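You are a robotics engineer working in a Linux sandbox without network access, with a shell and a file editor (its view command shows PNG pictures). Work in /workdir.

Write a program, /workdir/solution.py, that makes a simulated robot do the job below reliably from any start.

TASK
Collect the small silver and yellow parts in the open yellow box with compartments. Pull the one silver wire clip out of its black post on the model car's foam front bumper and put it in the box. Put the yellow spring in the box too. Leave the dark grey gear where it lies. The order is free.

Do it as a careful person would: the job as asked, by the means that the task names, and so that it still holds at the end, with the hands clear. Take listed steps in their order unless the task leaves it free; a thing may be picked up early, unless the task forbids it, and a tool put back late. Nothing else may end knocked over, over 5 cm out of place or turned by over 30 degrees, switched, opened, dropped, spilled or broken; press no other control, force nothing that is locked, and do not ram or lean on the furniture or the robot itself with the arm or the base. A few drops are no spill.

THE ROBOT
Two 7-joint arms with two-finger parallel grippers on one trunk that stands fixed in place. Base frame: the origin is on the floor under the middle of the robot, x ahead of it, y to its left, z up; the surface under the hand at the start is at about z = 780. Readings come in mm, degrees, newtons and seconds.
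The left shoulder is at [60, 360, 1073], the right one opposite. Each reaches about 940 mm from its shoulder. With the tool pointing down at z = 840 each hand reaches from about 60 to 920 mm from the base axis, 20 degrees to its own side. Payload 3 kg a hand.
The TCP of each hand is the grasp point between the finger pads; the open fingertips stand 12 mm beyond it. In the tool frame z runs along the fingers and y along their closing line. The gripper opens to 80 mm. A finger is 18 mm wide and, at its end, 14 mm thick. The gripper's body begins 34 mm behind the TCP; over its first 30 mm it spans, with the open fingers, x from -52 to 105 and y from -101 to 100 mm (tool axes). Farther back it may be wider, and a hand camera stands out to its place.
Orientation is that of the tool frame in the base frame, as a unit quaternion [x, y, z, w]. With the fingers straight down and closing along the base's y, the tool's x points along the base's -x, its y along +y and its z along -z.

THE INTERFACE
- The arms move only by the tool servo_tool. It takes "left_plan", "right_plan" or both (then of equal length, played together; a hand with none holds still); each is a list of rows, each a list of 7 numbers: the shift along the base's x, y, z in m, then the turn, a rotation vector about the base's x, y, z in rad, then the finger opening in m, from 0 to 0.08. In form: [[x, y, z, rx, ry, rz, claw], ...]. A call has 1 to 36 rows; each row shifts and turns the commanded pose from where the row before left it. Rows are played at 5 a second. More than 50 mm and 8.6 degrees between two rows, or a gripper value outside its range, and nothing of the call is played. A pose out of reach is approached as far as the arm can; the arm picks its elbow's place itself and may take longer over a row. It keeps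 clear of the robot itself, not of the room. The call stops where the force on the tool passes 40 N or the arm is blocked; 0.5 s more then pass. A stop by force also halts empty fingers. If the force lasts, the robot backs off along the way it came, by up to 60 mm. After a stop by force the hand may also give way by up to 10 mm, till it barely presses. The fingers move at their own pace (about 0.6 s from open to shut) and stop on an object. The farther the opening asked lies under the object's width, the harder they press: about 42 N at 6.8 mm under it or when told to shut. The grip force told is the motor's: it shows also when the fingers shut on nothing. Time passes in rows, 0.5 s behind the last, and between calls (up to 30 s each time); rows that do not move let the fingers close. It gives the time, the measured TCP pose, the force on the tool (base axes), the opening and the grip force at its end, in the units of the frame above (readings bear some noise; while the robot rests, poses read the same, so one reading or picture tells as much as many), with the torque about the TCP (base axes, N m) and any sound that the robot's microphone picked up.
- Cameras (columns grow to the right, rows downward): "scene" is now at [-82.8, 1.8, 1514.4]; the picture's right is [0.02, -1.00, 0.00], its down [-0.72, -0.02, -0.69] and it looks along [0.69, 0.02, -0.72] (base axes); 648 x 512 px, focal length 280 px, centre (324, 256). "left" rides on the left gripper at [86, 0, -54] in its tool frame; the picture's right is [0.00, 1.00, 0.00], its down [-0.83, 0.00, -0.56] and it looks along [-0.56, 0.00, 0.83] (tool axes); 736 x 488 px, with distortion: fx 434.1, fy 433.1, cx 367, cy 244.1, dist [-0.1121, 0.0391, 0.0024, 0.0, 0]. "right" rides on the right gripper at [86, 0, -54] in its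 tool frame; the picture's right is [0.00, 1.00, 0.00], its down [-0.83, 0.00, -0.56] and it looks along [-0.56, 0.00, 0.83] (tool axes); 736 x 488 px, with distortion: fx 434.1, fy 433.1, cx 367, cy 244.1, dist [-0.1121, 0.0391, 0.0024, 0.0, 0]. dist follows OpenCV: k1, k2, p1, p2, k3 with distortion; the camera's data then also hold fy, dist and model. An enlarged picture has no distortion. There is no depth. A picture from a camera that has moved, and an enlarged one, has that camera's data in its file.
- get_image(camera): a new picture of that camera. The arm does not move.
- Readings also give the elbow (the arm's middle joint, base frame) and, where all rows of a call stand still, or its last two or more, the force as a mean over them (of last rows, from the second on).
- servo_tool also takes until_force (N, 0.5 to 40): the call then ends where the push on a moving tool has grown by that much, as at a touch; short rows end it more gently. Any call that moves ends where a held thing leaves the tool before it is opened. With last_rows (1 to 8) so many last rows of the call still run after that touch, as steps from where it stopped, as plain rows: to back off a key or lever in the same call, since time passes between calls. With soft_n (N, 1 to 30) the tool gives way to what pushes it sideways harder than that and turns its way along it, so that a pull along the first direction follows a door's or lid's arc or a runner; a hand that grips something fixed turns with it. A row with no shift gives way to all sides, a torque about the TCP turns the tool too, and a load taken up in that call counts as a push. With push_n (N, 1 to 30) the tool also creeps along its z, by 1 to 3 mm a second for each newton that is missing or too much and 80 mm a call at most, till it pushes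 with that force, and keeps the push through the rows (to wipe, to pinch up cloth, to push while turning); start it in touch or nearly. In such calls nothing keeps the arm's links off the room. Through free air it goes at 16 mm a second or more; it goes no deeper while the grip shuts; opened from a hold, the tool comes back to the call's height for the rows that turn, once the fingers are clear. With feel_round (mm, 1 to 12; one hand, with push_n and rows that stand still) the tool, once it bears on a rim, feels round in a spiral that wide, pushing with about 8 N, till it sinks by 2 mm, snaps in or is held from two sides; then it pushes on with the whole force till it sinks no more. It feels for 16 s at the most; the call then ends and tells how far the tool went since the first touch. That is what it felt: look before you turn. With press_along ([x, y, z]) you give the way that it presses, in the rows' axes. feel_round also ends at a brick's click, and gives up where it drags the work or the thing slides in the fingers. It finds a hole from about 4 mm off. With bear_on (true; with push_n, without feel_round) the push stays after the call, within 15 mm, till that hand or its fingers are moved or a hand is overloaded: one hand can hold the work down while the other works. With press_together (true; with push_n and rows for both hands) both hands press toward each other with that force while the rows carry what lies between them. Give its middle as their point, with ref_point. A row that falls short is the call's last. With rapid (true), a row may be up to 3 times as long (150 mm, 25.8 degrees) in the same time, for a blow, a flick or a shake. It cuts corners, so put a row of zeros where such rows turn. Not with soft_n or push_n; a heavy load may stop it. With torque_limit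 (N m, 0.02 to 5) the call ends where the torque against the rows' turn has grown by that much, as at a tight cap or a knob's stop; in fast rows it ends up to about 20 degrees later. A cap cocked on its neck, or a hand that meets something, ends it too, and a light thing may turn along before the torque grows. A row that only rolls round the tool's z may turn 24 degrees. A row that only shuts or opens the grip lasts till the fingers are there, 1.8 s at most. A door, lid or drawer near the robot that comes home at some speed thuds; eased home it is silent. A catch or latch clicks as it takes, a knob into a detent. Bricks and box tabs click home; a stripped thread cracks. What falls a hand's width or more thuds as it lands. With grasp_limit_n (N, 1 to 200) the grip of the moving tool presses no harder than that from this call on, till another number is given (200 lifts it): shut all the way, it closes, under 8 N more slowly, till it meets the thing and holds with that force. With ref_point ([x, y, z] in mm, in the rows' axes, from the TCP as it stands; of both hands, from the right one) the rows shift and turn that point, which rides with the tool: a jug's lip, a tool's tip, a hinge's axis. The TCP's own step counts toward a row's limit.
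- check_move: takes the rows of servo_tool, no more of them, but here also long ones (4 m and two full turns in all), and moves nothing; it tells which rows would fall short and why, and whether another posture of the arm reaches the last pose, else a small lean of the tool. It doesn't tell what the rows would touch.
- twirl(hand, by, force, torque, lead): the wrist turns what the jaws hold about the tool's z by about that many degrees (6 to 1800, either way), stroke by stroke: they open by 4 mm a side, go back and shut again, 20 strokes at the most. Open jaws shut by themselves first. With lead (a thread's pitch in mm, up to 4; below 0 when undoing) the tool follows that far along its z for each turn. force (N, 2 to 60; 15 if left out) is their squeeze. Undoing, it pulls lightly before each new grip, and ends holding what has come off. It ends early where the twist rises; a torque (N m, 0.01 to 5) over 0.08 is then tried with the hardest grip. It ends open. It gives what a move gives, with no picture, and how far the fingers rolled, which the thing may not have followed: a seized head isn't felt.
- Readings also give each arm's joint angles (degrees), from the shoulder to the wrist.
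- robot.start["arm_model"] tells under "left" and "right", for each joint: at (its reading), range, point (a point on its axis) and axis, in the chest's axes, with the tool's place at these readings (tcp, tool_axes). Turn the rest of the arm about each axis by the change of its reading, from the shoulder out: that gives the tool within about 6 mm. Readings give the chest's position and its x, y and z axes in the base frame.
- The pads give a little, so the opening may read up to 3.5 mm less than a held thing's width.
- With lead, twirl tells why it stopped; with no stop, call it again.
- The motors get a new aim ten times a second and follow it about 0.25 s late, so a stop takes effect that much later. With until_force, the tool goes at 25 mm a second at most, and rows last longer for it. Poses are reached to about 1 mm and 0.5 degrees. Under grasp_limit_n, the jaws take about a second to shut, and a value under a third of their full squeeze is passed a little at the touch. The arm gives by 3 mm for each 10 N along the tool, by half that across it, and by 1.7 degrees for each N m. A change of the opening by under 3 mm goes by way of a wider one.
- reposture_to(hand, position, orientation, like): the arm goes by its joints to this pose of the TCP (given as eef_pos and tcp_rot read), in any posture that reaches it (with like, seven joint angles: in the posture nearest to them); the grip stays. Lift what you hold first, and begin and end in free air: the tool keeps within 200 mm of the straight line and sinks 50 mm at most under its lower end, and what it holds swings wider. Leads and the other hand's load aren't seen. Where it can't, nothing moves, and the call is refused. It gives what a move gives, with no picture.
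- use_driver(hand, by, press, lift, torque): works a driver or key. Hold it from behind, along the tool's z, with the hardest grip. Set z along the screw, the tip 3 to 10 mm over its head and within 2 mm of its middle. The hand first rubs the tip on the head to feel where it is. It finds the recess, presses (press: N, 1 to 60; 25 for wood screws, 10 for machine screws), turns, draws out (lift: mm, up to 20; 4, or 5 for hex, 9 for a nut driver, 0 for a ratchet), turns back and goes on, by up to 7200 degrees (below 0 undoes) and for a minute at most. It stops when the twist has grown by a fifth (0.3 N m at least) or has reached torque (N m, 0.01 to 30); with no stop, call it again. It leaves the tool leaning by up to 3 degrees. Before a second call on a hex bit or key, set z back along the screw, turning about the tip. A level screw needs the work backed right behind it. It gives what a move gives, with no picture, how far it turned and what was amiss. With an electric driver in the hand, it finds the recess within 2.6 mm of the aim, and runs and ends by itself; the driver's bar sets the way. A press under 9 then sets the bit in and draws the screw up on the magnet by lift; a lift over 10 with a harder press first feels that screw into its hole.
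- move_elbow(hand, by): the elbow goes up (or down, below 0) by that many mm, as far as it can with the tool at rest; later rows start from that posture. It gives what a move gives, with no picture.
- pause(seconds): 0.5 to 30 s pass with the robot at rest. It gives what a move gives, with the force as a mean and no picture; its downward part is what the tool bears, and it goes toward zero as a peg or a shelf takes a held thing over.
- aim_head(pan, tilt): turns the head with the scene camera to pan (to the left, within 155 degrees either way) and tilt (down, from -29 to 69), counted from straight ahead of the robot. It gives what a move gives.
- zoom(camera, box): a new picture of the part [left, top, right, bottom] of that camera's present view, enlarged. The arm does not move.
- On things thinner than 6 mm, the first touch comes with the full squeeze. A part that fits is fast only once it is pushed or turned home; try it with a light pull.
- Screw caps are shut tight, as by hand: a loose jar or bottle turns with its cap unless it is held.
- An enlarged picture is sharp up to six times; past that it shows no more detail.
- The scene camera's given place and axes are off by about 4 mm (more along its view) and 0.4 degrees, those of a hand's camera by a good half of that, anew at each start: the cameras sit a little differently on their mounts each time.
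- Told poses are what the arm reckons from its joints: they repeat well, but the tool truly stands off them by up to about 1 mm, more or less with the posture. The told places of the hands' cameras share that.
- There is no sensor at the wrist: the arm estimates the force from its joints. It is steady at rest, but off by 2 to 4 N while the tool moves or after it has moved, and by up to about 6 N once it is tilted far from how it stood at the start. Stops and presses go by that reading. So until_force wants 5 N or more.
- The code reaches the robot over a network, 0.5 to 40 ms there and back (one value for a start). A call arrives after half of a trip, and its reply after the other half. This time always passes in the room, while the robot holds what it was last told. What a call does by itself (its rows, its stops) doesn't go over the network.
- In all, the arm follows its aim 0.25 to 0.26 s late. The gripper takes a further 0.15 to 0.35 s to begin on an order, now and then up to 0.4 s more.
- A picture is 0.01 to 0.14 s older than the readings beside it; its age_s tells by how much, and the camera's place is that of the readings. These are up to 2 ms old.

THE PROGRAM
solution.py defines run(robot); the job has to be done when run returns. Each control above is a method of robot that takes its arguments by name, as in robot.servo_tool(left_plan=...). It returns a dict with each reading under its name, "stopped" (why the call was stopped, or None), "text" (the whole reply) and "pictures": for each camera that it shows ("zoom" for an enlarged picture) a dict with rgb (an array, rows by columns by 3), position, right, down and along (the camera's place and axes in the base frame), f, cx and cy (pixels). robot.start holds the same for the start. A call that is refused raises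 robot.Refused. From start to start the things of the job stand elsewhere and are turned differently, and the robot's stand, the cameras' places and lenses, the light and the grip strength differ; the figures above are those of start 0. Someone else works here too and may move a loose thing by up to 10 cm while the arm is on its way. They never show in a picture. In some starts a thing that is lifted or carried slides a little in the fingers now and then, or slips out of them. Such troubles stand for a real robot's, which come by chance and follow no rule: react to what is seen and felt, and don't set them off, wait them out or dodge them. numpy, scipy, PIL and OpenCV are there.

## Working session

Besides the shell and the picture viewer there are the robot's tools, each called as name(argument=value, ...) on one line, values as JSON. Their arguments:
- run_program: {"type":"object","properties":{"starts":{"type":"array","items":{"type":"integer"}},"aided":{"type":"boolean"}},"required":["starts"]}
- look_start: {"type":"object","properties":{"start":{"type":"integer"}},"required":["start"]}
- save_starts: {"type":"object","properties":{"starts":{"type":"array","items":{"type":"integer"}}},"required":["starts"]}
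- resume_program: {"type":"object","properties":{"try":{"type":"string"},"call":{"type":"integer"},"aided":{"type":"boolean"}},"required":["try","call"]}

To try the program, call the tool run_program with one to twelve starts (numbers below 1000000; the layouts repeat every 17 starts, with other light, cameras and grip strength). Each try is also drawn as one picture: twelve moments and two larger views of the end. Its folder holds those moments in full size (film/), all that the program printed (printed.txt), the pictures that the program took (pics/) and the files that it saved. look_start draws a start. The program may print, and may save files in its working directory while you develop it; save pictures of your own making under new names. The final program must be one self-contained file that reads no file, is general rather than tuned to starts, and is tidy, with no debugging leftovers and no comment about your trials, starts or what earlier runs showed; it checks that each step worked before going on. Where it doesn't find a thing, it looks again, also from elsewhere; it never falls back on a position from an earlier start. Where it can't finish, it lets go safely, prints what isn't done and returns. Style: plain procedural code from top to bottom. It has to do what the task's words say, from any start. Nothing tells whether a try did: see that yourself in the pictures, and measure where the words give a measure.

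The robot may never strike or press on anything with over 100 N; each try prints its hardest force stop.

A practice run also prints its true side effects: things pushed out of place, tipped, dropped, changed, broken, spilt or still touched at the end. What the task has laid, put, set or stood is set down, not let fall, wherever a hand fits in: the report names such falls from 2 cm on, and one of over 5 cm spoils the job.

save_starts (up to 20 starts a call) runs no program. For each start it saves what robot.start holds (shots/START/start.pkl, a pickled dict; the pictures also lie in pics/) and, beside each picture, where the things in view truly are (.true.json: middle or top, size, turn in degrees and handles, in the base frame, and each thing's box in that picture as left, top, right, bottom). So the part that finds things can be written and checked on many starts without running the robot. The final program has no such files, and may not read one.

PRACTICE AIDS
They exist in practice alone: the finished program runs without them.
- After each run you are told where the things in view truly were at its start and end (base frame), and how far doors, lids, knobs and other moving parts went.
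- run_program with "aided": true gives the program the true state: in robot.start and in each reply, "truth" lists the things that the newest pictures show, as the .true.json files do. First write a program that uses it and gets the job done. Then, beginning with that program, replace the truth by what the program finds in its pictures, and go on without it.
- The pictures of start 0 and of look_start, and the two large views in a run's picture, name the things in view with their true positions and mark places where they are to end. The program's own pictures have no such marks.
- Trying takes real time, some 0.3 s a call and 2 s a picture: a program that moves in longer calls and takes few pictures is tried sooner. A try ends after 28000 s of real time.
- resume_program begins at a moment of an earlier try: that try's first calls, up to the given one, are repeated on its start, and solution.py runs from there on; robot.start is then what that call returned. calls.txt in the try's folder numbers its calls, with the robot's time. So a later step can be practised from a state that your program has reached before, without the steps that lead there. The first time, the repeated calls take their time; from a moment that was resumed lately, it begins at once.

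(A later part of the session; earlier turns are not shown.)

```bash
cd /workdir && cat src/p5_task.py
```

```text
# ---------------------------------------------------------------- keeping clear

def off_rectangle(points, low, high):
    return np.linalg.norm(np.maximum(np.maximum(low - points, points - high), 0), axis=-1)


def off_box(points):
    if state["box"] is None:
        return np.full(np.shape(points)[:-1], np.inf)
    return off_rectangle(in_box_axes(state["box"], points), -BOX_HALF, BOX_HALF)


def car_parts():
    """Points all over the car's convex parts: the bumper first, then the post, the near wheels and the chassis."""
    ring = turned(np.arange(0, 360, 5)[:, None]).apply([1, 0, 0])
    curve = turned(np.arange(0, 181, 1.5)[:, None]).apply([1, 0, 0])
    bumper = [[146, 78, z] + curve * [148, 62, 0] for z in (-20, -12, -5)]
    bumper += [np.array([[x, y, -20] for x in range(20, 280, 10) for y in range(65, 110, 10)])]
    post = [[90, 83, z] + 16 * ring[::6] for z in range(10, 80, 8)]
    sections = [(-8, 20), (-8, 40), (-8, 55)] + [(x, 63) for x in range(-4, 55, 8)]
    wheel = np.vstack([[x, 0, 0] + radius * ring[:, ::-1] for x, radius in sections])
    sides = along_line(np.array([[290, 62, 0], [60, 62, 0], [35, -70, 0], [35, -400, 0]]), 70)
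    chassis = [sides + z * UP for z in range(-30, 130, 12)]
    parts = [np.vstack(bumper), np.vstack(post), wheel, wheel - [0, WHEELBASE, 0], np.vstack(chassis)]
    return [state["car"]["hub"] + turned(state["car"]["yaw"]).apply(part) for part in parts]


def car_points():
    return np.empty((0, 3)) if state["car"] is None else np.vstack(car_parts())


def obstacles():
    """Points on the car and on the walls of the box, as far as these have been found."""
    parts = [car_points()]
    if state["box"] is not None:
        rim = along_line(BOX_HALF * [[1, 1], [1, -1], [-1, -1], [-1, 1], [1, 1]], 190)
        parts += [in_base(state["box"], rim, BOX_RIM - below) for below in (0, 12, 24)]
    return np.vstack(parts)


def ground_at(point):
    """The height of the bench at a point; the car stands on a thin mat."""
    if state["car"] is None:
        return BENCH
    x, y, _ = turned(-state["car"]["yaw"]).apply(np.r_[point[:2], 0] - state["car"]["hub"])
    return MAT if x > -90 and -600 < y < 310 else BENCH


def off_points(point, points):
    return np.linalg.norm(points[:, :2] - point[:2], axis=1).min(initial=np.inf)


def clearance(points, position, yaw, pitch, opening):
    """How near to any of the points a hand so placed comes, its fingers at any opening up to the given one."""
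    local = tool(yaw, pitch).inv().apply(points[np.abs(points - position).max(1) < 260] - position)
    local[:, 1] = np.abs(local[:, 1])
    boxes = np.vstack([HAND_BOXES, FINGER_BOXES + [[0, 0, 0], [0, opening / 2, 0]]])
    return min(off_rectangle(local, low, high).min(initial=np.inf) for low, high in boxes)


def way_is_clear(points, start, end, yaw, pitch, opening):
    stations = np.linspace(start, end, int(np.linalg.norm(end - start) / 12) + 2)
    return all(clearance(points, station, yaw, pitch, opening) > 2 for station in stations)


def patch_of(x_from, x_to, half_width):
    """Points that cover a rectangle in the tool's x and y."""
    xs = np.linspace(x_from, x_to, int((x_to - x_from) / 3) + 2)
    ys = np.linspace(-half_width, half_width, int(half_width / 1.5) + 2)
    return np.array([[x, y, 0.0] for x in xs for y in ys])


def travel(hand, position, yaw, pitch=0.0, step=45.0):
    """Up, across and down to a pose: low over the open bench, high where the car is in the way."""
    way = np.linspace([*tool_pose(hand)[0], *tool_angles(hand)], [*position, yaw, pitch], 20)
    way[:, 2] = np.maximum(way[:, 2], CARRY_HEIGHT)
    points = obstacles()
    low = state["car"] is not None and all(clearance(points, at[:3], at[3], at[4], 80) > 15 for at in way)
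    lowest = CARRY_HEIGHT if low else HIGH_OVER_CAR
    if not rise(hand, lowest, step):
        return False
    if position[2] < lowest - 3 and not move(hand, np.r_[position[:2], lowest], yaw, pitch, step):
        return False
    return move(hand, position, yaw, pitch, step)


def ways_by_room(position, length, points):
    """Level shifts of a given length, first those that lead farthest from the points and the bench's near edge."""
    def room(way):
        return sum(min(off_points(at, points), off_box(at), at[0] - 300) for at in position + np.outer([0.3, 1], way))

    return sorted(turned(np.arange(0, 360, 22.5)[:, None]).apply([length, 0, 0]), key=room, reverse=True)


# ---------------------------------------------------------------- looking about

def search_scene(finder):
    """Ask a finder in the head camera's view of the bench, then in its views to either side."""
    park(state["working"])
    for pan, middle in ((0, 0), (25, 400), (-25, -400)):
        if state["pan"] != pan:
            aim_head(pan)
        found = finder(look("scene", corners([530, middle, BENCH + 40], [290, 480, 40])))
        if found is not None:
            return found
    return None


def look_down(hand, target, half):
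    """A picture of a place from as nearly above it as the arm can get."""
    yaw = bearing(hand, target)
    for pitch, slant in ((-28, 2), (-15, 8), (0, 22), (10, 40)):
        position = view_position(hand, target, yaw, pitch, 300, slant)
        position[2] = max(position[2], HIGH_OVER_CAR)
        if in_reach(hand, (position, yaw, pitch)):
            break
    travel(hand, position, yaw, pitch)
    return look(hand, corners(target + 15 * UP, [half, half, 15]))


def look_into_box(aside=0.0):
    """Find the box anew and look down into it, from above it or from aside. Gives the picture, or None."""
    for attempt in range(4):
        box = state["box"] if attempt == 0 and state["box"] is not None else search_scene(find_box)
        if box is None:
            continue
        hand = state["holder"] or take_hand(box)
        target = in_base(box, [aside, aside], BOX_FLOOR)
        picture = look_down(work_with(hand), target, 105 + abs(aside))
        seen = find_box(picture)
        if seen is not None and np.linalg.norm(seen[:2] - box[:2]) < 25:
            state["box"], state["filled"] = seen, things_on_floor(picture, seen)
            return picture
    return None


def seen_in_box(shows):
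    for aside in (0.0, 25.0):
        picture = look_into_box(aside)
        if picture is not None and shows(picture):
            return True
    return False


def search_bench(finder, near, places=()):
    """Look over the bench with a hand's camera, place by place outward from a point. Gives a pose, or None."""
    steps = np.arange(-480, 481, 160)
    grid = [np.array([x, y, BENCH]) for x in np.unique(np.clip(near[0] + steps, 330, 820)) for y in near[1] + steps]
    car = car_points()
    places = [*places, *(place for place in grid if abs(place[1]) < 600 and not
                         (car[np.abs(car[:, 1] - place[1]) < 10, 0] < place[0] - 60).any())]
    best = None
    for place in sorted(places, key=lambda place: np.linalg.norm(place[:2] - near[:2]))[:18]:
        pose = finder(look_down(take_hand(place), place, 110), place, 100)
        if pose is not None and (best is None or pose["match"] > best["match"]):
            best = pose
            if best["match"] > SURE:
                break
    return best


# ---------------------------------------------------------------- setting a part down in the box

FLOOR_GRID = np.stack(np.meshgrid(np.arange(-80, 80.1, 0.5), np.arange(-64, 64.1, 0.5), indexing="ij"), -1)


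def wall_room(points):
    """How far points in the box's axes are from its walls and dividers."""
    room = (BOX_HALF - 5.5 - np.abs(points)).min(-1)
    for low, high in DIVIDERS:
        room = np.minimum(room, off_rectangle(points, low, high) - 1)
    return room


def floor_in_view(picture, box):
    """Which points of the box's floor no wall hides."""
    eye = in_box_axes(box, picture["position"])
    pixels = project(picture, in_base(box, FLOOR_GRID, BOX_FLOOR))
    seen = sample(np.ones(picture["rgb"].shape[:2]), pixels) > 0.99
    for height in np.arange(0, BOX_RIM - BOX_FLOOR + 0.6, 2.0):
        points = FLOOR_GRID + (eye - FLOOR_GRID) * height / (picture["position"][2] - BOX_FLOOR)
        seen &= wall_room(points) > 0.8
    return seen


def things_on_floor(picture, box):
    """Where the floor of the box shows anything but its own yellow."""
    pixels = project(picture, in_base(box, FLOOR_GRID, BOX_FLOOR + 2))
    seen = floor_in_view(picture, box)
    odd = np.zeros_like(seen)
    for image, step in ((yellowness(picture), 0.13), (log_brightness(picture, 0.8), 0.22)):
        floor = sample(image, pixels).astype(np.float32)
        floor[~seen] = ndimage.maximum_filter(np.where(seen, floor, -9), 17)[~seen]
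        odd |= cv2.morphologyEx(floor, cv2.MORPH_BLACKHAT, disc(9)) > step
    things = np.zeros_like(seen)
    for patch in patches(odd & seen & (wall_room(FLOOR_GRID) > 3)):
        things[patch[:, 1], patch[:, 0]] = len(patch) >= 16
    return things


def plan_spot(hand, load):
    """The lowest release for which load and fingers have room in the box, as (position, yaw), or None."""
    box = state["box"]
    car = car_points()
    walls = wall_room(FLOOR_GRID)
    things = 0.5 * ndimage.distance_transform_edt(~state["filled"])
    spots = FLOOR_GRID[::3, ::3][walls[::3, ::3] > 8]
    half = load["release"] / 2 + 14
    overhang = np.maximum(box[0] - 30 - in_base(box, spots, 0)[:, 0], 0)    # the box may jut out over the edge

    def room(field, points, turn):
        cells = (spots[:, None] + tool(turn).apply(points)[:, :2] - FLOOR_GRID[0, 0]) / 0.5
        return ndimage.map_coordinates(field, [cells[..., 0], cells[..., 1]], order=1, cval=-9).min(1)

    for fall, margin in ((0, 3), (7, 2.5), (13, 2), (25, 1)):
        tips = load["tips"] + fall
        depth = BOX_RIM - BOX_FLOOR - tips
        options = []
        for turn in (0, 90, 180, 270):
            clear, free = room(walls, load["outline"], turn), room(things, load["outline"], turn)
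            if depth > -2:
                clear = np.minimum(clear, room(walls, patch_of(-10, 10, half + 0.75 * max(depth - 18, 0)), turn))
            if tips < 8:
                free = np.minimum(free, room(things, patch_of(-9, 9, half), turn))
            merit = np.minimum(clear, 8) + np.minimum(free, 8) / 2 - overhang / 10
            merit[(clear < margin) | ((free < margin) & (fall == 0))] = -np.inf
            position = in_base(box, spots[merit.argmax()], BOX_FLOOR + tips + FINGERTIP)
            yaw = reachable_yaw(hand, position, box[2] + turn)
            twist = abs(yaw - bearing(hand, position) + 30 * SIDE[hand])
            if np.isfinite(merit.max()) and twist < 125 and clearance(car, position, yaw, 0, 80) > 10:
                options.append((merit.max() - twist / 60, position, yaw))
        for _, position, yaw in sorted(options, key=lambda option: -option[0]):
            if in_reach(hand, (np.r_[position[:2], CARRY_HEIGHT], yaw, 0), (position, yaw, 0)):
                return position, yaw
    return None


def let_go(hand, opening):
    set_fingers(hand, opening)
    rise(hand, CARRY_HEIGHT, 15)


def set_aside(hand, load):
    """Set what the hand holds down on a free part of the bench, within reach of both hands."""
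    middle = np.array([440.0, 0.0, BENCH])
    points = np.vstack([obstacles(), dark_things(look_down(hand, middle, 160), middle)])
    place = middle + ways_by_room(middle, 70 if off_box(middle) > 30 else 150, points)[0]
    yaw = bearing(hand, place)
    if travel(hand, place + (load["tips"] + FINGERTIP + 35) * UP, yaw):
        move(hand, place + (load["tips"] + FINGERTIP) * UP, yaw, step=4, until_force=6)
    let_go(hand, load["release"])


def lower_into_box(hand, part, load):
    """Carry the load to a free place in the box and open the fingers there. Tells whether it did."""
    plan = plan_spot(hand, load)
    if plan is None or not travel(hand, np.r_[plan[0][:2], CARRY_HEIGHT], plan[1], step=35):
        return False
    (position, yaw), box = plan, state["box"]
    seen = find_box(look(hand, corners([*box[:2], BOX_RIM], [110, 110, 15])), box)
    if seen is None or np.abs(seen - box).max() > 5 or not holds(hand, part):
        return False
    position = in_base((box + seen) / 2, in_box_axes(box, position), position[2])
    if move(hand, position + 36 * UP, yaw, step=20):
        move(hand, position, yaw, step=4, until_force=6)
    if holds(hand, part) and tool_pose(hand)[0][2] < position[2] + 12:
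        let_go(hand, load["release"])
        return True
    rise(hand, CARRY_HEIGHT, 15)
    return False


def put_in_box(hand, part, load):
    """Leaves the hand empty: the part is in the box, has slipped out, or is set aside for another go."""
    state["holder"] = hand
    for attempt in range(4):
        state["last_seen"] = tool_pose(hand)[0]
        if not holds(hand, part) or (attempt > 0 and look_into_box() is None) or lower_into_box(hand, part, load):
            break
    if holds(hand, part):
        set_aside(hand, load)
    state["holder"] = None


# ---------------------------------------------------------------- picking a part up from the bench

def possible_grasps(hand, part, pose):
    """The ways to get a part between the pads, the best first. Only a square one is fit to carry it by."""
    standing = pose["yaw"] is None
    axis = bearing(hand, pose["at"]) if standing else pose["yaw"]
    tips = 31 if standing else part["tips"]
    pitches = (0, 22, -48) if tips == 0 else (0, 18)
    grasps = []
    for turn, pitch, ahead, aside, spare in product(range(0, 360, 15), pitches, (0, 4, -4, 8, -8, 12, -12),
                                                    (0, 14, -14, 26, -26), (14, 8)):
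        cos, sin = (1, 0) if standing else np.abs([np.cos(np.radians(turn)), np.sin(np.radians(turn))])
        extent = part["catch"][1] if standing else np.dot(part["catch"], [cos, sin])
        opening = np.dot(part["size"], [sin, cos]) + spare + 2 * abs(aside)
        if opening > 80 or abs(ahead) > extent / 2 - (2 if pitch else -2):
            continue
        yaw = reachable_yaw(hand, pose["at"], axis + turn)
        square = sin < 0.01 and pitch == aside == 0 and abs(ahead) <= 8
        cost = abs(yaw - bearing(hand, pose["at"])) + 10 * abs(ahead) + 8 * abs(aside) + 5 * abs(pitch) - 5 * spare
        cost += 400 * (not square) + 200 * sin + 300 * state["tried"].count((turn, pitch))
        grasps.append((cost, turn, yaw, pitch, ahead, aside, opening, square))
    for _, turn, yaw, pitch, ahead, aside, opening, square in sorted(grasps):
        ahead += (pose["high_at"] if pitch else part["grip_at"]) * np.cos(np.radians(turn))
        lowest = tool(yaw, pitch).apply([8 * np.sign(pitch), 0, FINGERTIP])
        yield {"position": pose["at"] + turned(yaw).apply([ahead, aside, tips]) - lowest, "yaw": yaw, "pitch": pitch,
               "opening": opening, "square": square, "kind": (turn, pitch), "tips": tips}


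def plan_grasp(hand, part, pose, others):
    """The best grasp for which the hand has room, with its ways in and out, or None."""
    points = np.vstack([obstacles(), others])
    points = points[np.abs(points - pose["at"]).max(1) < 330]
    ways = ways_by_room(pose["at"], 80, points)[:7]
    refusals = 0
    for grasp in possible_grasps(hand, part, pose):
        position, posture = grasp["position"], (grasp["yaw"], grasp["pitch"], grasp["opening"])
        if clearance(points, position, *posture) <= 2:
            continue
        way_out = next((way for way in ways if way_is_clear(points, position, position + way, *posture)), None)
        if way_out is None and not grasp["square"]:
            continue
        slide_in = not grasp["square"] and grasp["tips"] == 0
        for lead in [np.zeros(3)] + ([way_out + 9 * UP] if slide_in else []):
            foot, top = position + lead, np.r_[(position + lead)[:2], HIGH_OVER_CAR]
            if not way_is_clear(points, foot, top, *posture) or not way_is_clear(points, foot, position, *posture):
                continue
            if in_reach(hand, *[(at, *posture[:2]) for at in (top, foot, position)]):
                return {**grasp, "lead": lead, "way_out": way_out}
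            refusals += 1
            if refusals > 60:
                return None
    return None


def come_over(hand, part, pose, finder):
    """Bring the open fingers over a part, looking again at each stage. Gives its pose and the grasp, or None."""
    others = dark_things(look_down(hand, pose["at"], 110), pose["at"])
    grasp = plan_grasp(hand, part, pose, others)
    for height in (150, 80, 80, 80):
        if grasp is None or not grasp["square"]:
            return grasp and (pose, grasp)
        before = grasp
        set_fingers(hand, grasp["opening"] + 6)
        if not travel(hand, np.r_[grasp["position"][:2], pose["at"][2] + height], grasp["yaw"]):
            return None
        picture = look(hand, corners(pose["at"] + 20 * UP, [height * 0.6, height * 0.6, 25]))
        pose = finder(picture, pose["at"], height * 0.4)
        grasp = pose and plan_grasp(hand, part, pose, others)
        if (height < 100 and grasp and np.linalg.norm(grasp["position"] - before["position"]) < 6
                and abs(grasp["yaw"] - before["yaw"]) < 20):
            return pose, grasp
    return None


def close_on(hand, part, grasp):
    """Feel the way down to a grasp and shut the fingers there, unless they meet something on the way."""
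    position, lead, angles = grasp["position"], grasp["lead"], (grasp["yaw"], grasp["pitch"])
    set_fingers(hand, grasp["opening"])
    above = position + lead + max(50 - grasp["tips"], 20) * UP
    near = np.linalg.norm((tool_pose(hand)[0] - above)[:2]) < 15 and grasp["square"]
    if not (move(hand, above, *angles, step=15) if near else travel(hand, above, *angles)):
        return
    if lead.any() and not all(move(hand, at, *angles, 4, until_force=6) for at in (position + lead, position + 9 * UP)):
        return
    if move(hand, position + 4 * UP, *angles, 4, until_force=5):
        move(hand, position - 4 * UP * (grasp["tips"] == 0), *angles, 1, until_force=5)
    if tool_pose(hand)[0][2] < position[2] + 5:
        set_fingers(hand, 0, grasp_limit_n=part["squeeze"])


def pick_up(hand, part, pose, finder):
    """Lift a part, or else move it to where there is room for that. Gives the hand's load, or None."""
    state["last_seen"] = pose["at"]
    found = come_over(hand, part, pose, finder)
    if found is None:
        return None
    pose, grasp = found
    state["tried"].append(grasp["kind"])
    close_on(hand, part, grasp)
    if grasp["square"] and holds(hand, part):
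        state["tried"].clear()
        rise(hand, max(CARRY_HEIGHT, pose["at"][2] + 30), 20)
        length, width = part["size"]
        middle = tool(grasp["yaw"]).inv().apply(pose["at"] - grasp["position"])[0]
        extent = width if pose["yaw"] is None else length
        return {"outline": patch_of(middle - extent / 2, middle + extent / 2, width / 2),
                "tips": max(grasp["tips"], 2), "release": width + (12 if pose["yaw"] is None else 6)}
    pinched = state["opening"][hand] == 0 and gap(hand) > 0.5
    if grasp["way_out"] is not None and (pinched or grasp["lead"].any()):
        end = grasp["position"] + grasp["way_out"]
        for at in (tool_pose(hand)[0] + 4 * UP, end + 4 * UP, end + (ground_at(end) - pose["at"][2] + 2) * UP):
            move(hand, at, grasp["yaw"], grasp["pitch"], 5, until_force=7)
        state["last_seen"] = (state["last_seen"] + end) / 2
    let_go(hand, min(max(gap(hand) + 10, 20), 80))
    return None


# ---------------------------------------------------------------- the clip

def locate_clip(hand):
    """Find the clip on its post from several sides. Gives the middle of its loop, or None."""
    car = state["car"]
    yaw, axes = car["yaw"], turned(car["yaw"])
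    view = view_position(hand, car["hub"] + axes.apply([0, 30, 0]), yaw, CLIP_PITCH, 280, 50)
    if not travel(hand, view, yaw, CLIP_PITCH):
        return None
    hub = fit_wheel(look(hand, corners(car["hub"], [30, 90, 80])), car["hub"], yaw, 40)
    if hub is None:
        return None
    car["hub"] = hub
    guess = hub + axes.apply(LOOP_FROM_HUB - [6, 0, 0])
    grasp = guess - tool(yaw, CLIP_PITCH).apply(CLIP_GRIP)
    set_fingers(hand, 24)
    pictures = []
    for offset in ([-15, -60, 75], [-15, 60, 75], [-6, 0, 36]):
        if not move(hand, grasp + axes.apply(offset), yaw, CLIP_PITCH) and state["now"]["stopped"]:
            return None
        pictures.append(look(hand, corners(guess, [18, 12, 10])))
    return fit_loop(pictures, guess, yaw, (13, 7, 5))


def pull_clip(hand, loop):
    """Pinch the loop from both sides and draw the clip out along its leg. Tells whether it came out."""
    yaw = state["car"]["yaw"]
    axes, grip = turned(yaw), tool(yaw, CLIP_PITCH)
    grasp = loop - grip.apply(CLIP_GRIP)
    back = grip.apply([0, 0, -32])
    going = move(hand, grasp + back, yaw, CLIP_PITCH) and move(hand, grasp, yaw, CLIP_PITCH, 5, until_force=8)
    if going:
        set_fingers(hand, 0, grasp_limit_n=CLIP["squeeze"])
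    at_rest = push(hand)
    for _ in range(4):
        if going and gap(hand) < 6.5:   # the loop has rolled flat between the pads
            set_fingers(hand, 0, grasp_limit_n=40)
        going = going and holds(hand, CLIP) and shift(hand, axes.apply([-8.5, 0, 0]), 3)
        going = going and np.linalg.norm(push(hand) - at_rest) < 6
    if going and holds(hand, CLIP):
        for by, step in (([-55, 105, 5], 20), ([-110, 0, -45], 30)):
            going = going and shift(hand, axes.apply(by), step)
        return True
    set_fingers(hand, 20)
    shift(hand, 2 * back, 10)
    return False


def clip_from_post():
    """Take the clip off the car. Gives the left hand's load, or None."""
    hand = work_with("left")
    for attempt in range(4):
        if attempt > 0:
            state["car"] = search_scene(find_car) or state["car"]
        loop = locate_clip(work_with(hand))
        if loop is not None and pull_clip(hand, loop):
            return {"outline": patch_of(-31, 0, 6), "tips": 2, "release": 15}
        if loop is None and attempt > 0:
            break
    return None


def collect_clip():
    if state["car"] is None:
        return False
    state["last_seen"], state["tried"], misses = state["car"]["hub"] + [0, 100, 0], [], 0
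    hand, load = "left", clip_from_post()
    for _ in range(12):
        if load is not None:
            put_in_box(hand, CLIP, load)
            if seen_in_box(clip_in_box):
                return True
        bumper = np.r_[(state["car"]["hub"] + turned(state["car"]["yaw"]).apply([50, 90, 0]))[:2], BUMPER_TOP]
        pose = search_bench(clip_on_bench, state["last_seen"], [bumper])
        if pose is not None:
            hand = take_hand(pose["at"], state["box"])
            load = pick_up(hand, CLIP, pose, clip_on_bench)
        elif seen_in_box(clip_in_box):
            return True
        elif misses == 1:
            break
        else:
            hand, load, misses = "left", clip_from_post(), 1
    return False


# ---------------------------------------------------------------- the spring

def spring_from_head(picture):
    box, state["box"] = state["box"], find_box(picture)
    if state["box"] is None:
        state["box"] = box
    found = None
    for _, pose in springs_outside_box(picture)[:5]:
        if found is None:
            found = spring_on_bench(look("scene", corners([*pose[:2], BENCH + 20], 40)), pose, 25)
    if np.linalg.norm(state["box"][:2] - box[:2]) < 25:
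        state["box"] = box
    return found


def collect_spring():
    near, searches, state["tried"] = state["box"], 0, []
    for _ in range(10):
        pose = search_scene(spring_from_head)
        if pose is None:
            if seen_in_box(spring_in_box):
                return True
            searches += 1
            pose = search_bench(spring_on_bench, near) if searches < 3 else None
        if pose is not None:
            hand = take_hand(pose["at"], state["box"])
            load = pick_up(hand, SPRING, pose, spring_on_bench)
            if load is not None:
                put_in_box(hand, SPRING, load)
            near = state["last_seen"]
        elif searches >= 3:
            break
    return False


# ---------------------------------------------------------------- the job

def get_ready(robot):
    state.update(robot=robot, now=robot.start, mount={}, mount_error={}, yaw={}, opening={},
                 car=None, box=None, pan=None, working=None, holder=None)
    for hand in SIDE:
        state["yaw"][hand], state["opening"][hand] = 0.0, 80.0
        calibrated = calibrate(hand, robot.start["pictures"][hand])
        park(hand)
        if not calibrated:
            calibrate(hand, robot.get_image(camera=hand)["pictures"][hand])


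def withdraw():
    """Set down what a hand still holds and take the hands clear of the work."""
    for hand in SIDE:
        if state["opening"][hand] == 0 and gap(hand) > 0.5:
            set_aside(work_with(hand), {"tips": 2, "release": min(gap(hand) + 10, 80)})
    park(state["working"])


def run(robot):
    to_do = {"wire clip": collect_clip, "yellow spring": collect_spring}
    try:
        get_ready(robot)
        state["car"] = search_scene(find_car)
        if look_into_box() is None:
            print("The parts box was not found.")
        else:
            to_do = {name: collect for name, collect in to_do.items() if not collect()}
    except robot.Refused as refusal:
        print("The robot refused a call:", refusal)
    withdraw()
    for name in to_do:
        print(f"Not done: the {name} was not seen in the box.")
```

```bash
cd /workdir && cat src/p3_camera.py src/p4_find.py
```

```text
# ---------------------------------------------------------------- cameras

def project(camera, points):
    offset = np.asarray(points, float) - camera["position"]
    depth = np.maximum(offset @ camera["along"], 1.0)
    x, y = offset @ camera["right"] / depth, offset @ camera["down"] / depth
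    if "dist" in camera:
        k1, k2, p1, p2, k3 = camera["dist"]
        r = x * x + y * y
        gain = 1 + r * (k1 + r * (k2 + r * k3))
        x, y = (x * gain + 2 * p1 * x * y + p2 * (r + 2 * x * x),
                y * gain + 2 * p2 * x * y + p1 * (r + 2 * y * y))
    return np.stack([camera["cx"] + camera["f"] * x, camera["cy"] + camera.get("fy", camera["f"]) * y], -1)


def on_level(picture, pixels, height):
    """Where the rays of an enlarged picture's pixels meet a level plane."""
    pixels = np.asarray(pixels, float)
    rays = (picture["along"] + (pixels[..., :1] - picture["cx"]) / picture["f"] * picture["right"]
            + (pixels[..., 1:] - picture["cy"]) / picture["f"] * picture["down"])
    return picture["position"] + rays * (height - picture["position"][2]) / np.minimum(rays[..., 2:], -0.01)


def pixels_per_mm(picture, point):
    return picture["f"] / max((np.asarray(point) - picture["position"]) @ picture["along"], 1.0)


def sample(image, pixels, outside=0.0):
    return ndimage.map_coordinates(image, [pixels[..., 1], pixels[..., 0]], order=1, cval=outside)


def scale_at_middle(picture, height):
    return pixels_per_mm(picture, on_level(picture, np.array(picture["rgb"].shape[1::-1]) / 2, height))


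def log_brightness(picture, blur):
    return np.log(cv2.GaussianBlur(picture["rgb"].astype(np.float32).mean(2), (0, 0), blur) + 10)


def from_above(picture, middle, reach, fine):
    """A level square round a point, at fine cells a mm: where each cell lies, and its colour."""
    axis = np.arange(-reach, reach + 0.01, 1 / fine)
    places = middle + np.stack(np.meshgrid(axis, axis, [0], indexing="ij"), -1)[:, :, 0]
    blur = max(0.6 * pixels_per_mm(picture, middle) / fine, 0.3)
    rgb = cv2.GaussianBlur(picture["rgb"].astype(np.float32), (0, 0), blur)
    pixels = project(picture, places).astype(np.float32)
    return places, cv2.remap(rgb, pixels, None, cv2.INTER_LINEAR, borderMode=cv2.BORDER_REPLICATE)


def grid_search(score, start, stages):
    """Maximise a score of many candidates at once, over ever finer grids of (reach, step)."""
    best = np.asarray(start, float)
    for reach, step in stages:
        axes = [np.arange(-r, r + step / 2, step) for r in np.broadcast_to(reach, best.shape)]
        candidates = best + np.stack(np.meshgrid(*axes, indexing="ij"), -1).reshape(-1, len(best))
        scores = np.concatenate([score(part) for part in np.array_split(candidates, len(candidates) // 8000 + 1)])
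        best = candidates[scores.argmax()]
    return best, scores.max()


def moved_camera(camera, rotation, offset):
    axes = {name: rotation.apply(camera[name]) for name in ("right", "down", "along")}
    return {**camera, **axes, "position": rotation.apply(camera["position"]) + offset}


def calibrate(hand, picture):
    """Find how a hand's camera truly sits, from the edges between the black pads and the white fingers."""
    position, rotation = tool_pose(hand)
    mount = moved_camera(picture, rotation.inv(), -rotation.inv().apply(position))
    half = state["now"][hand + "_width"] / 2
    edges = []                          # a point on an edge and a step to its white side, in tool axes
    for side in (-1, 1):
        edges += [((8.8, side * (half + 9.55), z), (0, side * 0.3, 0)) for z in np.linspace(-5.1, 8, 14)]
        edges += [((8.8, side * (half + y), -5.7), (0, 0, -0.3)) for y in np.linspace(8.65, 9.25, 4)]
        edges += [((x, side * (half + 8.35), -5.7), (0, side * 0.3, 0)) for x in np.linspace(7.8, -6, 14)]
    points, steps = np.array(edges).transpose(1, 0, 2)
    light = log_brightness(picture, 0.7)

    def contrast(errors):
        at = points - errors[:, None]
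        return (sample(light, project(mount, at + steps), 4) - sample(light, project(mount, at - steps), 4)).mean(1)

    error, score = grid_search(contrast, np.zeros(3), [((8, 6, 9), 0.5), (1.0, 0.1)])
    state["mount"][hand] = mount
    state["mount_error"][hand] = error if score > 0.3 else np.zeros(3)
    return score > 0.3


def corners(centre, half):
    signs = np.array([[x, y, z] for x in (-1, 1) for y in (-1, 1) for z in (-1, 1)])
    return np.asarray(centre) + signs * np.asarray(half)


def look(name, points):
    """An enlarged picture that takes in the points, as far as the camera sees them."""
    if name == "scene":
        camera, error = state["scene"], np.zeros(3)
    else:
        state["now"] = state["robot"].pause(seconds=0.5)
        position, rotation = tool_pose(name)
        error = rotation.apply(state["mount_error"][name])
        camera = moved_camera(state["mount"][name], rotation, position + error)
    whole = np.array(camera["rgb"].shape[1::-1])
    pixels = np.clip(project(camera, points), 0, whole)
    size = whole * np.clip((np.ptp(pixels, axis=0) / whole).max(), 1 / 6, 1)
    corner = np.clip((pixels.min(0) + pixels.max(0) - size) / 2, 0, whole - size)
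    box = [int(value) for value in (*corner, *(corner + size))]
    picture = state["robot"].zoom(camera=name, box=box)["pictures"]["zoom"]
    return {**picture, "position": picture["position"] + error, "camera": name}


def view_position(hand, target, yaw, pitch, distance, slant):
    """Where the TCP stands for its camera to see a target from a distance, slant degrees off plumb."""
    ray = tool(yaw, slant).apply([0, 0, 1])
    return np.asarray(target) - distance * ray - tool(yaw, pitch).apply(state["mount"][hand]["position"])


def aim_head(pan):
    state["now"] = state["robot"].aim_head(pan=pan, tilt=48)
    state["scene"] = state["robot"].get_image(camera="scene")["pictures"]["scene"]
    state["pan"] = pan


# ---------------------------------------------------------------- finding the car and its clip

def wheel_contrast(picture, light, hubs, yaw, white, black):
    """How evenly the rings of a white wheel stand out from the rings of its black tyre."""
    angles = np.radians(np.arange(0, 360, 20))
    spokes = turned(yaw).apply(np.c_[0 * angles, np.cos(angles), np.sin(angles)])
    hubs = np.c_[hubs, np.full(len(hubs), WHEEL_HEIGHT)][:, None]
    rings = [sample(light, project(picture, hubs + radius * spokes), 4) for radius in (*white, *black)]
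    contrast = np.mean(rings[:len(white)], 0) - np.max(rings[len(white):], 0)
    return contrast.mean(1) - 0.5 * contrast.std(1)


def fit_wheel(picture, guess, yaw, reach):
    """The hub of a wheel that is within reach of a guess, or None."""
    scale = pixels_per_mm(picture, [*guess[:2], WHEEL_HEIGHT])
    soft, sharp = log_brightness(picture, 2 * scale), log_brightness(picture, max(0.6 * scale, 0.5))
    hub, score = grid_search(lambda hubs: wheel_contrast(picture, soft, hubs, yaw, (24, 33, 41), (50, 54)),
                             guess[:2], [(reach, 2)])
    hub, _ = grid_search(lambda hubs: wheel_contrast(picture, sharp, hubs, yaw, (42.5,), (46.5,)), hub, [(5, 0.25)])
    return np.r_[hub, WHEEL_HEIGHT] if score > 0.4 else None


def find_car(picture):
    """The front hub and the yaw of the car, from the two wheels on its near side, or None."""
    light = log_brightness(picture, 1.0)
    places = np.stack(np.meshgrid(np.arange(450, 1000, 4.0), np.arange(-700, 700, 4.0), indexing="ij"), -1)
    scores = np.max([[wheel_contrast(picture, light, row, yaw, (24, 33, 41), (50, 54)) for row in places]
                     for yaw in (-25, 0, 25)], 0)
    peaks = (scores == ndimage.maximum_filter(scores, 15)) & (scores > 0.3)
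    wheels = list(zip(places[peaks], scores[peaks]))
    pairs = [(front_score + rear_score, *front, *rear) for front, front_score in wheels for rear, rear_score in wheels
             if front[1] - rear[1] > WHEELBASE / 2 and abs(np.linalg.norm(front - rear) - WHEELBASE) < 20]
    if not pairs:
        return None
    front, rear = np.reshape(max(pairs)[1:], (2, 2))
    yaw = np.degrees(np.arctan2(rear[0] - front[0], front[1] - rear[1]))
    front, rear = fit_wheel(picture, front, yaw, 8), fit_wheel(picture, rear, yaw, 8)
    if front is None or rear is None:
        return None
    return {"hub": front, "yaw": np.degrees(np.arctan2(rear[0] - front[0], front[1] - rear[1]))}


def along_line(points, count):
    """Points spread evenly along a broken line."""
    length = np.r_[0, np.cumsum(np.linalg.norm(np.diff(points, axis=0), axis=1))]
    return np.stack([np.interp(np.linspace(0, length[-1], count), length, axis) for axis in points.T], -1)


def wire_contrast(picture, wire, near):
    """A function that tells how much brighter than its two sides the wire is, for many places of it."""
    scale = pixels_per_mm(picture, near)
    light = log_brightness(picture, 0.2 * scale)
    tangent = np.gradient(project(picture, near + wire), axis=0)
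    across = tangent[:, ::-1] * [scale, -scale] / np.linalg.norm(tangent, axis=1, keepdims=True)

    def contrast(places):
        pixels = project(picture, places[:, None] + wire)
        left, right, *middle = [sample(light, pixels + across * by, 4) for by in (-1.15, 1.15, -0.3, 0.3)]
        middle = np.mean(middle, 0)
        return (np.tanh(2 * (middle - left)) + np.tanh(2 * (middle - right))).mean(1) / 2

    return contrast


def fit_loop(pictures, guess, yaw, reach):
    """The middle of the clip's loop, where its shape matches in all the pictures, or None."""
    shape = along_line(np.vstack([HALF_LOOP[:0:-1] * [1, -1, 1], HALF_LOOP]), 30)
    fits = []
    for roll in (0, -45, 45, -90, 90):
        wire = Rotation.from_euler("xz", [roll, yaw], degrees=True).apply(shape)
        views = [wire_contrast(picture, wire, guess) for picture in pictures]
        fits.append(grid_search(lambda places: np.mean([view(places) for view in views], 0),
                                guess, [(reach, 0.6), (1.2, 0.15)]))
    loop, score = max(fits, key=lambda fit: fit[1])
    return loop if score > 0.3 else None


def thin_lines(image, fine):
    """For each of eight directions, where a thin line runs that is brighter or darker than both its sides."""
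    def moved(by):
        return cv2.warpAffine(image, np.c_[np.eye(2), by * fine], image.shape[1::-1], borderMode=cv2.BORDER_REPLICATE)

    brightness = cv2.blur(image.mean(2), (15, 15)) + 15
    lines = []
    for angle in np.radians(np.arange(0, 180, 22.5)):
        along, across = np.array([[np.sin(angle), np.cos(angle)], [np.cos(angle), -np.sin(angle)]])
        left, middle, right = [np.mean([moved(side * across + step * along) for step in (-1, 0, 1)], 0)
                               for side in (-1.5, 0, 1.5)]
        stands_out = np.maximum(middle - np.maximum(left, right), np.minimum(left, right) - middle).max(2)
        lines.append(cv2.dilate(np.tanh(15 * np.maximum(stands_out / brightness - 0.03, 0)), disc(1)))
    return np.array(lines)


def match_clip(picture, middle, reach, allowed):
    """The likeliest poses of a lying clip within reach of a point and where allowed(places) is true."""
    fine, border = 2.5, 55
    places, image = from_above(picture, middle, reach + border / fine, fine)
    places = places[border:-border, border:-border]
    lines = thin_lines(image, fine)
    evidence = np.log(lines + 0.08)
    clutter = cv2.blur(lines.mean(0), (90, 90))[border:-border, border:-border] + ~allowed(places)
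    lean = (middle - picture["position"])[:2] / (picture["position"][2] - middle[2])
    size, count = len(places), 48
    shape = np.vstack([along_line(CLIP_WIRE, count), CLIP_BLANKS])
    scores, rests = np.full((size, size), -1.0), np.zeros((size, size, 2))
    for (roll, tilt, high_at), yaw in product(CLIP_RESTS, range(0, 360, 6)):
        points = Rotation.from_euler("xyz", [roll, tilt, yaw], degrees=True).apply(shape)
        points = points[:, :2] + (points[:, 2:] - points[:count, 2].min() + 0.6) * lean
        ways = np.round(np.arctan2(*np.gradient(points[:count], axis=0).T[::-1]) / (np.pi / 8)).astype(int) % 8
        cells = np.clip(np.round(points * fine).astype(int) + border, 0, 2 * border)
        wire = sum(evidence[way, i:i + size, j:j + size] for way, (i, j) in zip(ways, cells))
        stray = np.max([lines[round(yaw / 22.5) % 8, i:i + size, j:j + size] for i, j in cells[count:]], 0)
        score = np.exp(wire / count) - 0.3 * stray - clutter
        rests[score > scores] = yaw, high_at
        scores = np.maximum(scores, score)
    peaks = scores == ndimage.maximum_filter(scores, 2 * border)
    poses = [{"at": place, "yaw": yaw, "high_at": high_at, "match": score}
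             for score, place, (yaw, high_at) in zip(scores[peaks], places[peaks], rests[peaks])]
    return sorted(poses, key=lambda pose: -pose["match"])


def find_lying_clip(picture, middle, reach, allowed):
    """The pose of the clip, where a likely place also matches it in the closest view, or None."""
    found = []
    for likely in match_clip(picture, middle, reach, allowed)[:3]:
        if likely["match"] > 0.4 and not any(pose["match"] > SURE for pose in found):
            place = np.r_[likely["at"][:2], middle[2] if middle[2] > MAT else ground_at(likely["at"])]
            found += match_clip(look(picture["camera"], corners(place, [24, 24, 3])), place, 8, allowed)[:1]
    return max((pose for pose in found if pose["match"] > 0.46), key=lambda pose: pose["match"], default=None)


def clip_on_bench(picture, middle, reach):
    """The pose of the clip, if it lies round a point of the bench, or of the bumper if the point is that high."""
    bumper, *others = [hull_mask(picture, project(picture, part)) for part in car_parts()]
    shown = bumper if middle[2] > MAT else 1 - np.max([bumper, *others], 0)
    return find_lying_clip(picture, middle, reach,
                           lambda places: (sample(shown, project(picture, places)) > 0) & (off_box(places) > 0))


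def clip_in_box(picture):
    middle = np.r_[state["box"][:2], BOX_FLOOR]
    pose = find_lying_clip(picture, middle, 95, lambda places: off_box(places) == 0)
    return pose is not None and pose["match"] > SURE


# ---------------------------------------------------------------- finding the box and the spring

def yellowness(picture):
    red, green, blue = cv2.GaussianBlur(picture["rgb"].astype(np.float32), (0, 0), 0.8).transpose(2, 0, 1)
    return (np.minimum(red, green) - blue) / (np.maximum(red, green) + 20)


def disc(radius):
    return cv2.getStructuringElement(cv2.MORPH_ELLIPSE, (2 * max(int(round(radius)), 1) + 1,) * 2)


def patches(mask):
    """The pixels of each connected patch of a mask, the largest first."""
    labels, _ = ndimage.label(mask, np.ones((3, 3)))
    found = ndimage.value_indices(labels, ignore_value=0).values()
    return sorted((np.c_[columns, rows] for rows, columns in found), key=len, reverse=True)


def hull_mask(picture, pixels):
    mask = np.zeros(picture["rgb"].shape[:2], np.uint8)
    hull = cv2.convexHull(np.clip(pixels, -5000, 5000).astype(np.float32))
    return cv2.fillConvexPoly(mask, np.round(hull * 8).astype(np.int32), 1, shift=3)


def fit_outline(picture, mask, shape, guesses, hidden=None):
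    """Move shape(pose) till its outline lies on the mask's. Gives the pose and the share that matches."""
    scale = pixels_per_mm(picture, shape(guesses[0]).mean(0))
    distance = ndimage.distance_transform_edt(mask == 0) - ndimage.distance_transform_edt(mask)
    distance[[0, 1, -2, -1]] = distance[:, [0, 1, -2, -1]] = np.nan
    if hidden is not None:
        distance[hidden] = np.nan
    tolerance = scale + 1.0

    def misses(pose):
        hull = cv2.convexHull(project(picture, shape(pose)).astype(np.float32))[:, 0]
        miss = sample(distance, along_line(np.vstack([hull, hull[:1]]), 120), np.nan)
        miss = miss[np.isfinite(miss)]
        if len(miss) < 45:
            return np.array([50.0])
        blurred_out = np.clip(np.median(miss), -2, 0)
        return (miss - blurred_out) / tolerance

    fits = []
    for guess in guesses:
        simplex = np.vstack([guess, guess + 4 * np.eye(len(guess))])
        fits.append(optimize.minimize(lambda pose: np.log1p((2 * misses(pose)) ** 2).mean(), guess,
                                      method="Nelder-Mead", options={"initial_simplex": simplex, "xatol": 0.05}))
    pose = min(fits, key=lambda fit: fit.fun).x
    return pose, np.mean(np.abs(misses(pose)) < 1)


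def in_base(box, points, height):
    """Points given in the box's axes, in the base frame."""
    points = np.asarray(points, float)
    cos, sin = np.cos(np.radians(box[2])), np.sin(np.radians(box[2]))
    flat = box[:2] + points @ np.array([[cos, sin], [-sin, cos]])
    return np.concatenate([flat, np.full_like(flat[..., :1], height)], -1)


def in_box_axes(box, points):
    cos, sin = np.cos(np.radians(box[2])), np.sin(np.radians(box[2]))
    return (np.asarray(points)[..., :2] - box[:2]) @ np.array([[cos, -sin], [sin, cos]])


def box_shape(box):
    angles = np.radians(np.arange(7.5, 360, 15))
    ring = np.c_[np.cos(angles), np.sin(angles)]
    rim, foot = (np.sign(ring) * (BOX_HALF - inset - 8) + 8 * ring for inset in (0, 3.5))
    return np.vstack([in_base(box, rim, BOX_RIM - 0.5), in_base(box, foot, BENCH)])


def divider_edges(picture, box):
    """How sharply the tops of the short dividers show where a box so placed has them."""
    light = log_brightness(picture, 0.3 * pixels_per_mm(picture, [*box[:2], BOX_RIM]))
    tops = np.array([along_line(ends, 20)[3:-3] for ends in DIVIDERS[1:]])
    band = tops[..., None, :] + np.outer(np.linspace(-2.2, 2.2, 9), [1, 0])
    return np.ptp(sample(light, project(picture, in_base(box, band, BOX_RIM - 1))), axis=-1).mean()


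def find_box(picture, guess=None):
    """The box's x, y and yaw, or None. With a guess, a part of the box in view is enough."""
    scale = scale_at_middle(picture, BENCH)
    mask = cv2.morphologyEx((yellowness(picture) > 0.3).astype(np.uint8), cv2.MORPH_OPEN, disc(2.5 * scale))
    for pixels in patches(mask)[:3]:
        solid = np.zeros_like(mask)
        solid[pixels[:, 1], pixels[:, 0]] = 1
        solid = ndimage.binary_fill_holes(cv2.morphologyEx(solid, cv2.MORPH_CLOSE, disc(4 * scale)))
        flat = on_level(picture, pixels[::7], (BENCH + BOX_RIM) / 2)[:, :2]
        middle, sides, angle = cv2.minAreaRect(flat.astype(np.float32))
        if not 80 < max(sides) < 280:
            continue
        guesses = [np.r_[middle, angle + turn] for turn in (0, 90)] if guess is None else [guess]
        box, match = fit_outline(picture, solid, box_shape, guesses)
        if match > (0.6 if guess is None else 0.45):
            ways = [box, box + [0, 0, 180]] if guess is None else [box]
            return max(ways, key=lambda way: divider_edges(picture, way))
    return None


def spring_shape(pose, ground):
    """Points round the two ends of a spring that stands at (x, y) or lies at (x, y, yaw)."""
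    angles = np.radians(np.arange(0, 360, 15))
    ends = np.array([[SPRING_RADIUS * np.cos(angle), SPRING_RADIUS * np.sin(angle), end * (SPRING_LENGTH / 2 - 0.5)]
                     for angle in angles for end in (-1, 1)])
    if len(pose) == 2:
        return ends + [*pose, ground + SPRING_LENGTH / 2]
    return turned(pose[2]).apply(ends[:, ::-1]) + [*pose[:2], ground + SPRING_RADIUS]


def fit_springs(picture, mask, ground, hidden=None):
    """Each patch of a mask that has a spring's size, as (how its outline matches, pose), the best first."""
    closed = cv2.morphologyEx(mask.astype(np.uint8), cv2.MORPH_CLOSE, disc(2.5 * scale_at_middle(picture, ground)))
    found = []
    for pixels in patches(closed)[:12]:
        solid = hull_mask(picture, pixels)
        middle = on_level(picture, np.argwhere(solid).mean(0)[::-1], ground + 17)
        if not 250 < solid.sum() / pixels_per_mm(picture, middle) ** 2 < 2000:
            continue
        fits = [fit_outline(picture, solid, lambda pose: spring_shape(pose, ground), guesses, hidden)
                for guesses in ([middle[:2]], [np.r_[middle[:2], yaw] for yaw in (0, 60, 120)])]
        pose, match = max(fits, key=lambda fit: fit[1] + 0.05 * (len(fit[0]) == 2))
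        found.append((match, pose))
    return sorted(found, key=lambda fit: -fit[0])


def springs_outside_box(picture):
    scale = scale_at_middle(picture, BENCH)
    box = hull_mask(picture, project(picture, box_shape(state["box"])))
    mask = yellowness(picture) > np.interp(scale, (0.6, 2.0), (0.08, 0.22))
    mask &= cv2.dilate(box, disc(3 * scale + 1)) == 0
    return fit_springs(picture, mask, BENCH, cv2.dilate(box, disc(4 * scale + 3)) > 0)


def spring_on_bench(picture, middle, reach):
    """The pose of the spring, if it stands or lies outside the box within reach of a point."""
    for match, pose in springs_outside_box(picture):
        if match > 0.72 and np.abs(pose[:2] - middle[:2]).max() < reach:
            yaw = pose[2] if len(pose) == 3 else None
            return {"at": np.r_[pose[:2], ground_at(pose)], "yaw": yaw, "high_at": 0, "match": match}
    return None


def spring_in_box(picture):
    """Whether the box holds a patch as wide as the spring that is redder than its own yellow."""
    places, image = from_above(picture, np.r_[state["box"][:2], BOX_RIM], 105, 1.0)
    red, green, blue = np.log(image + 10).transpose(2, 0, 1)
    redness, depth = red - green, green - blue
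    inside = (np.abs(in_box_axes(state["box"], places)) < BOX_HALF - 4).all(-1) & (depth > 0.3)
    usual = np.polyval(np.polyfit(depth[inside], redness[inside], 1), depth)
    redder = (inside & (redness > usual + 0.05)).astype(np.float32)
    window = disc(SPRING_RADIUS).astype(np.float32)
    return cv2.filter2D(redder, -1, window / window.sum()).max() > 0.25


def dark_things(picture, middle):
    """Points of small dark things, such as the gear, on the bench round a point."""
    places, image = from_above(picture, np.r_[middle[:2], BENCH + 8], 90, 1.0)
    light = image.mean(2)
    dark = (light < 0.6 * cv2.morphologyEx(light, cv2.MORPH_CLOSE, disc(22))).astype(np.uint8)
    dark = cv2.morphologyEx(cv2.morphologyEx(dark, cv2.MORPH_CLOSE, disc(2)), cv2.MORPH_OPEN, disc(7))
    return places[::3, ::3][dark[::3, ::3] > 0]
```

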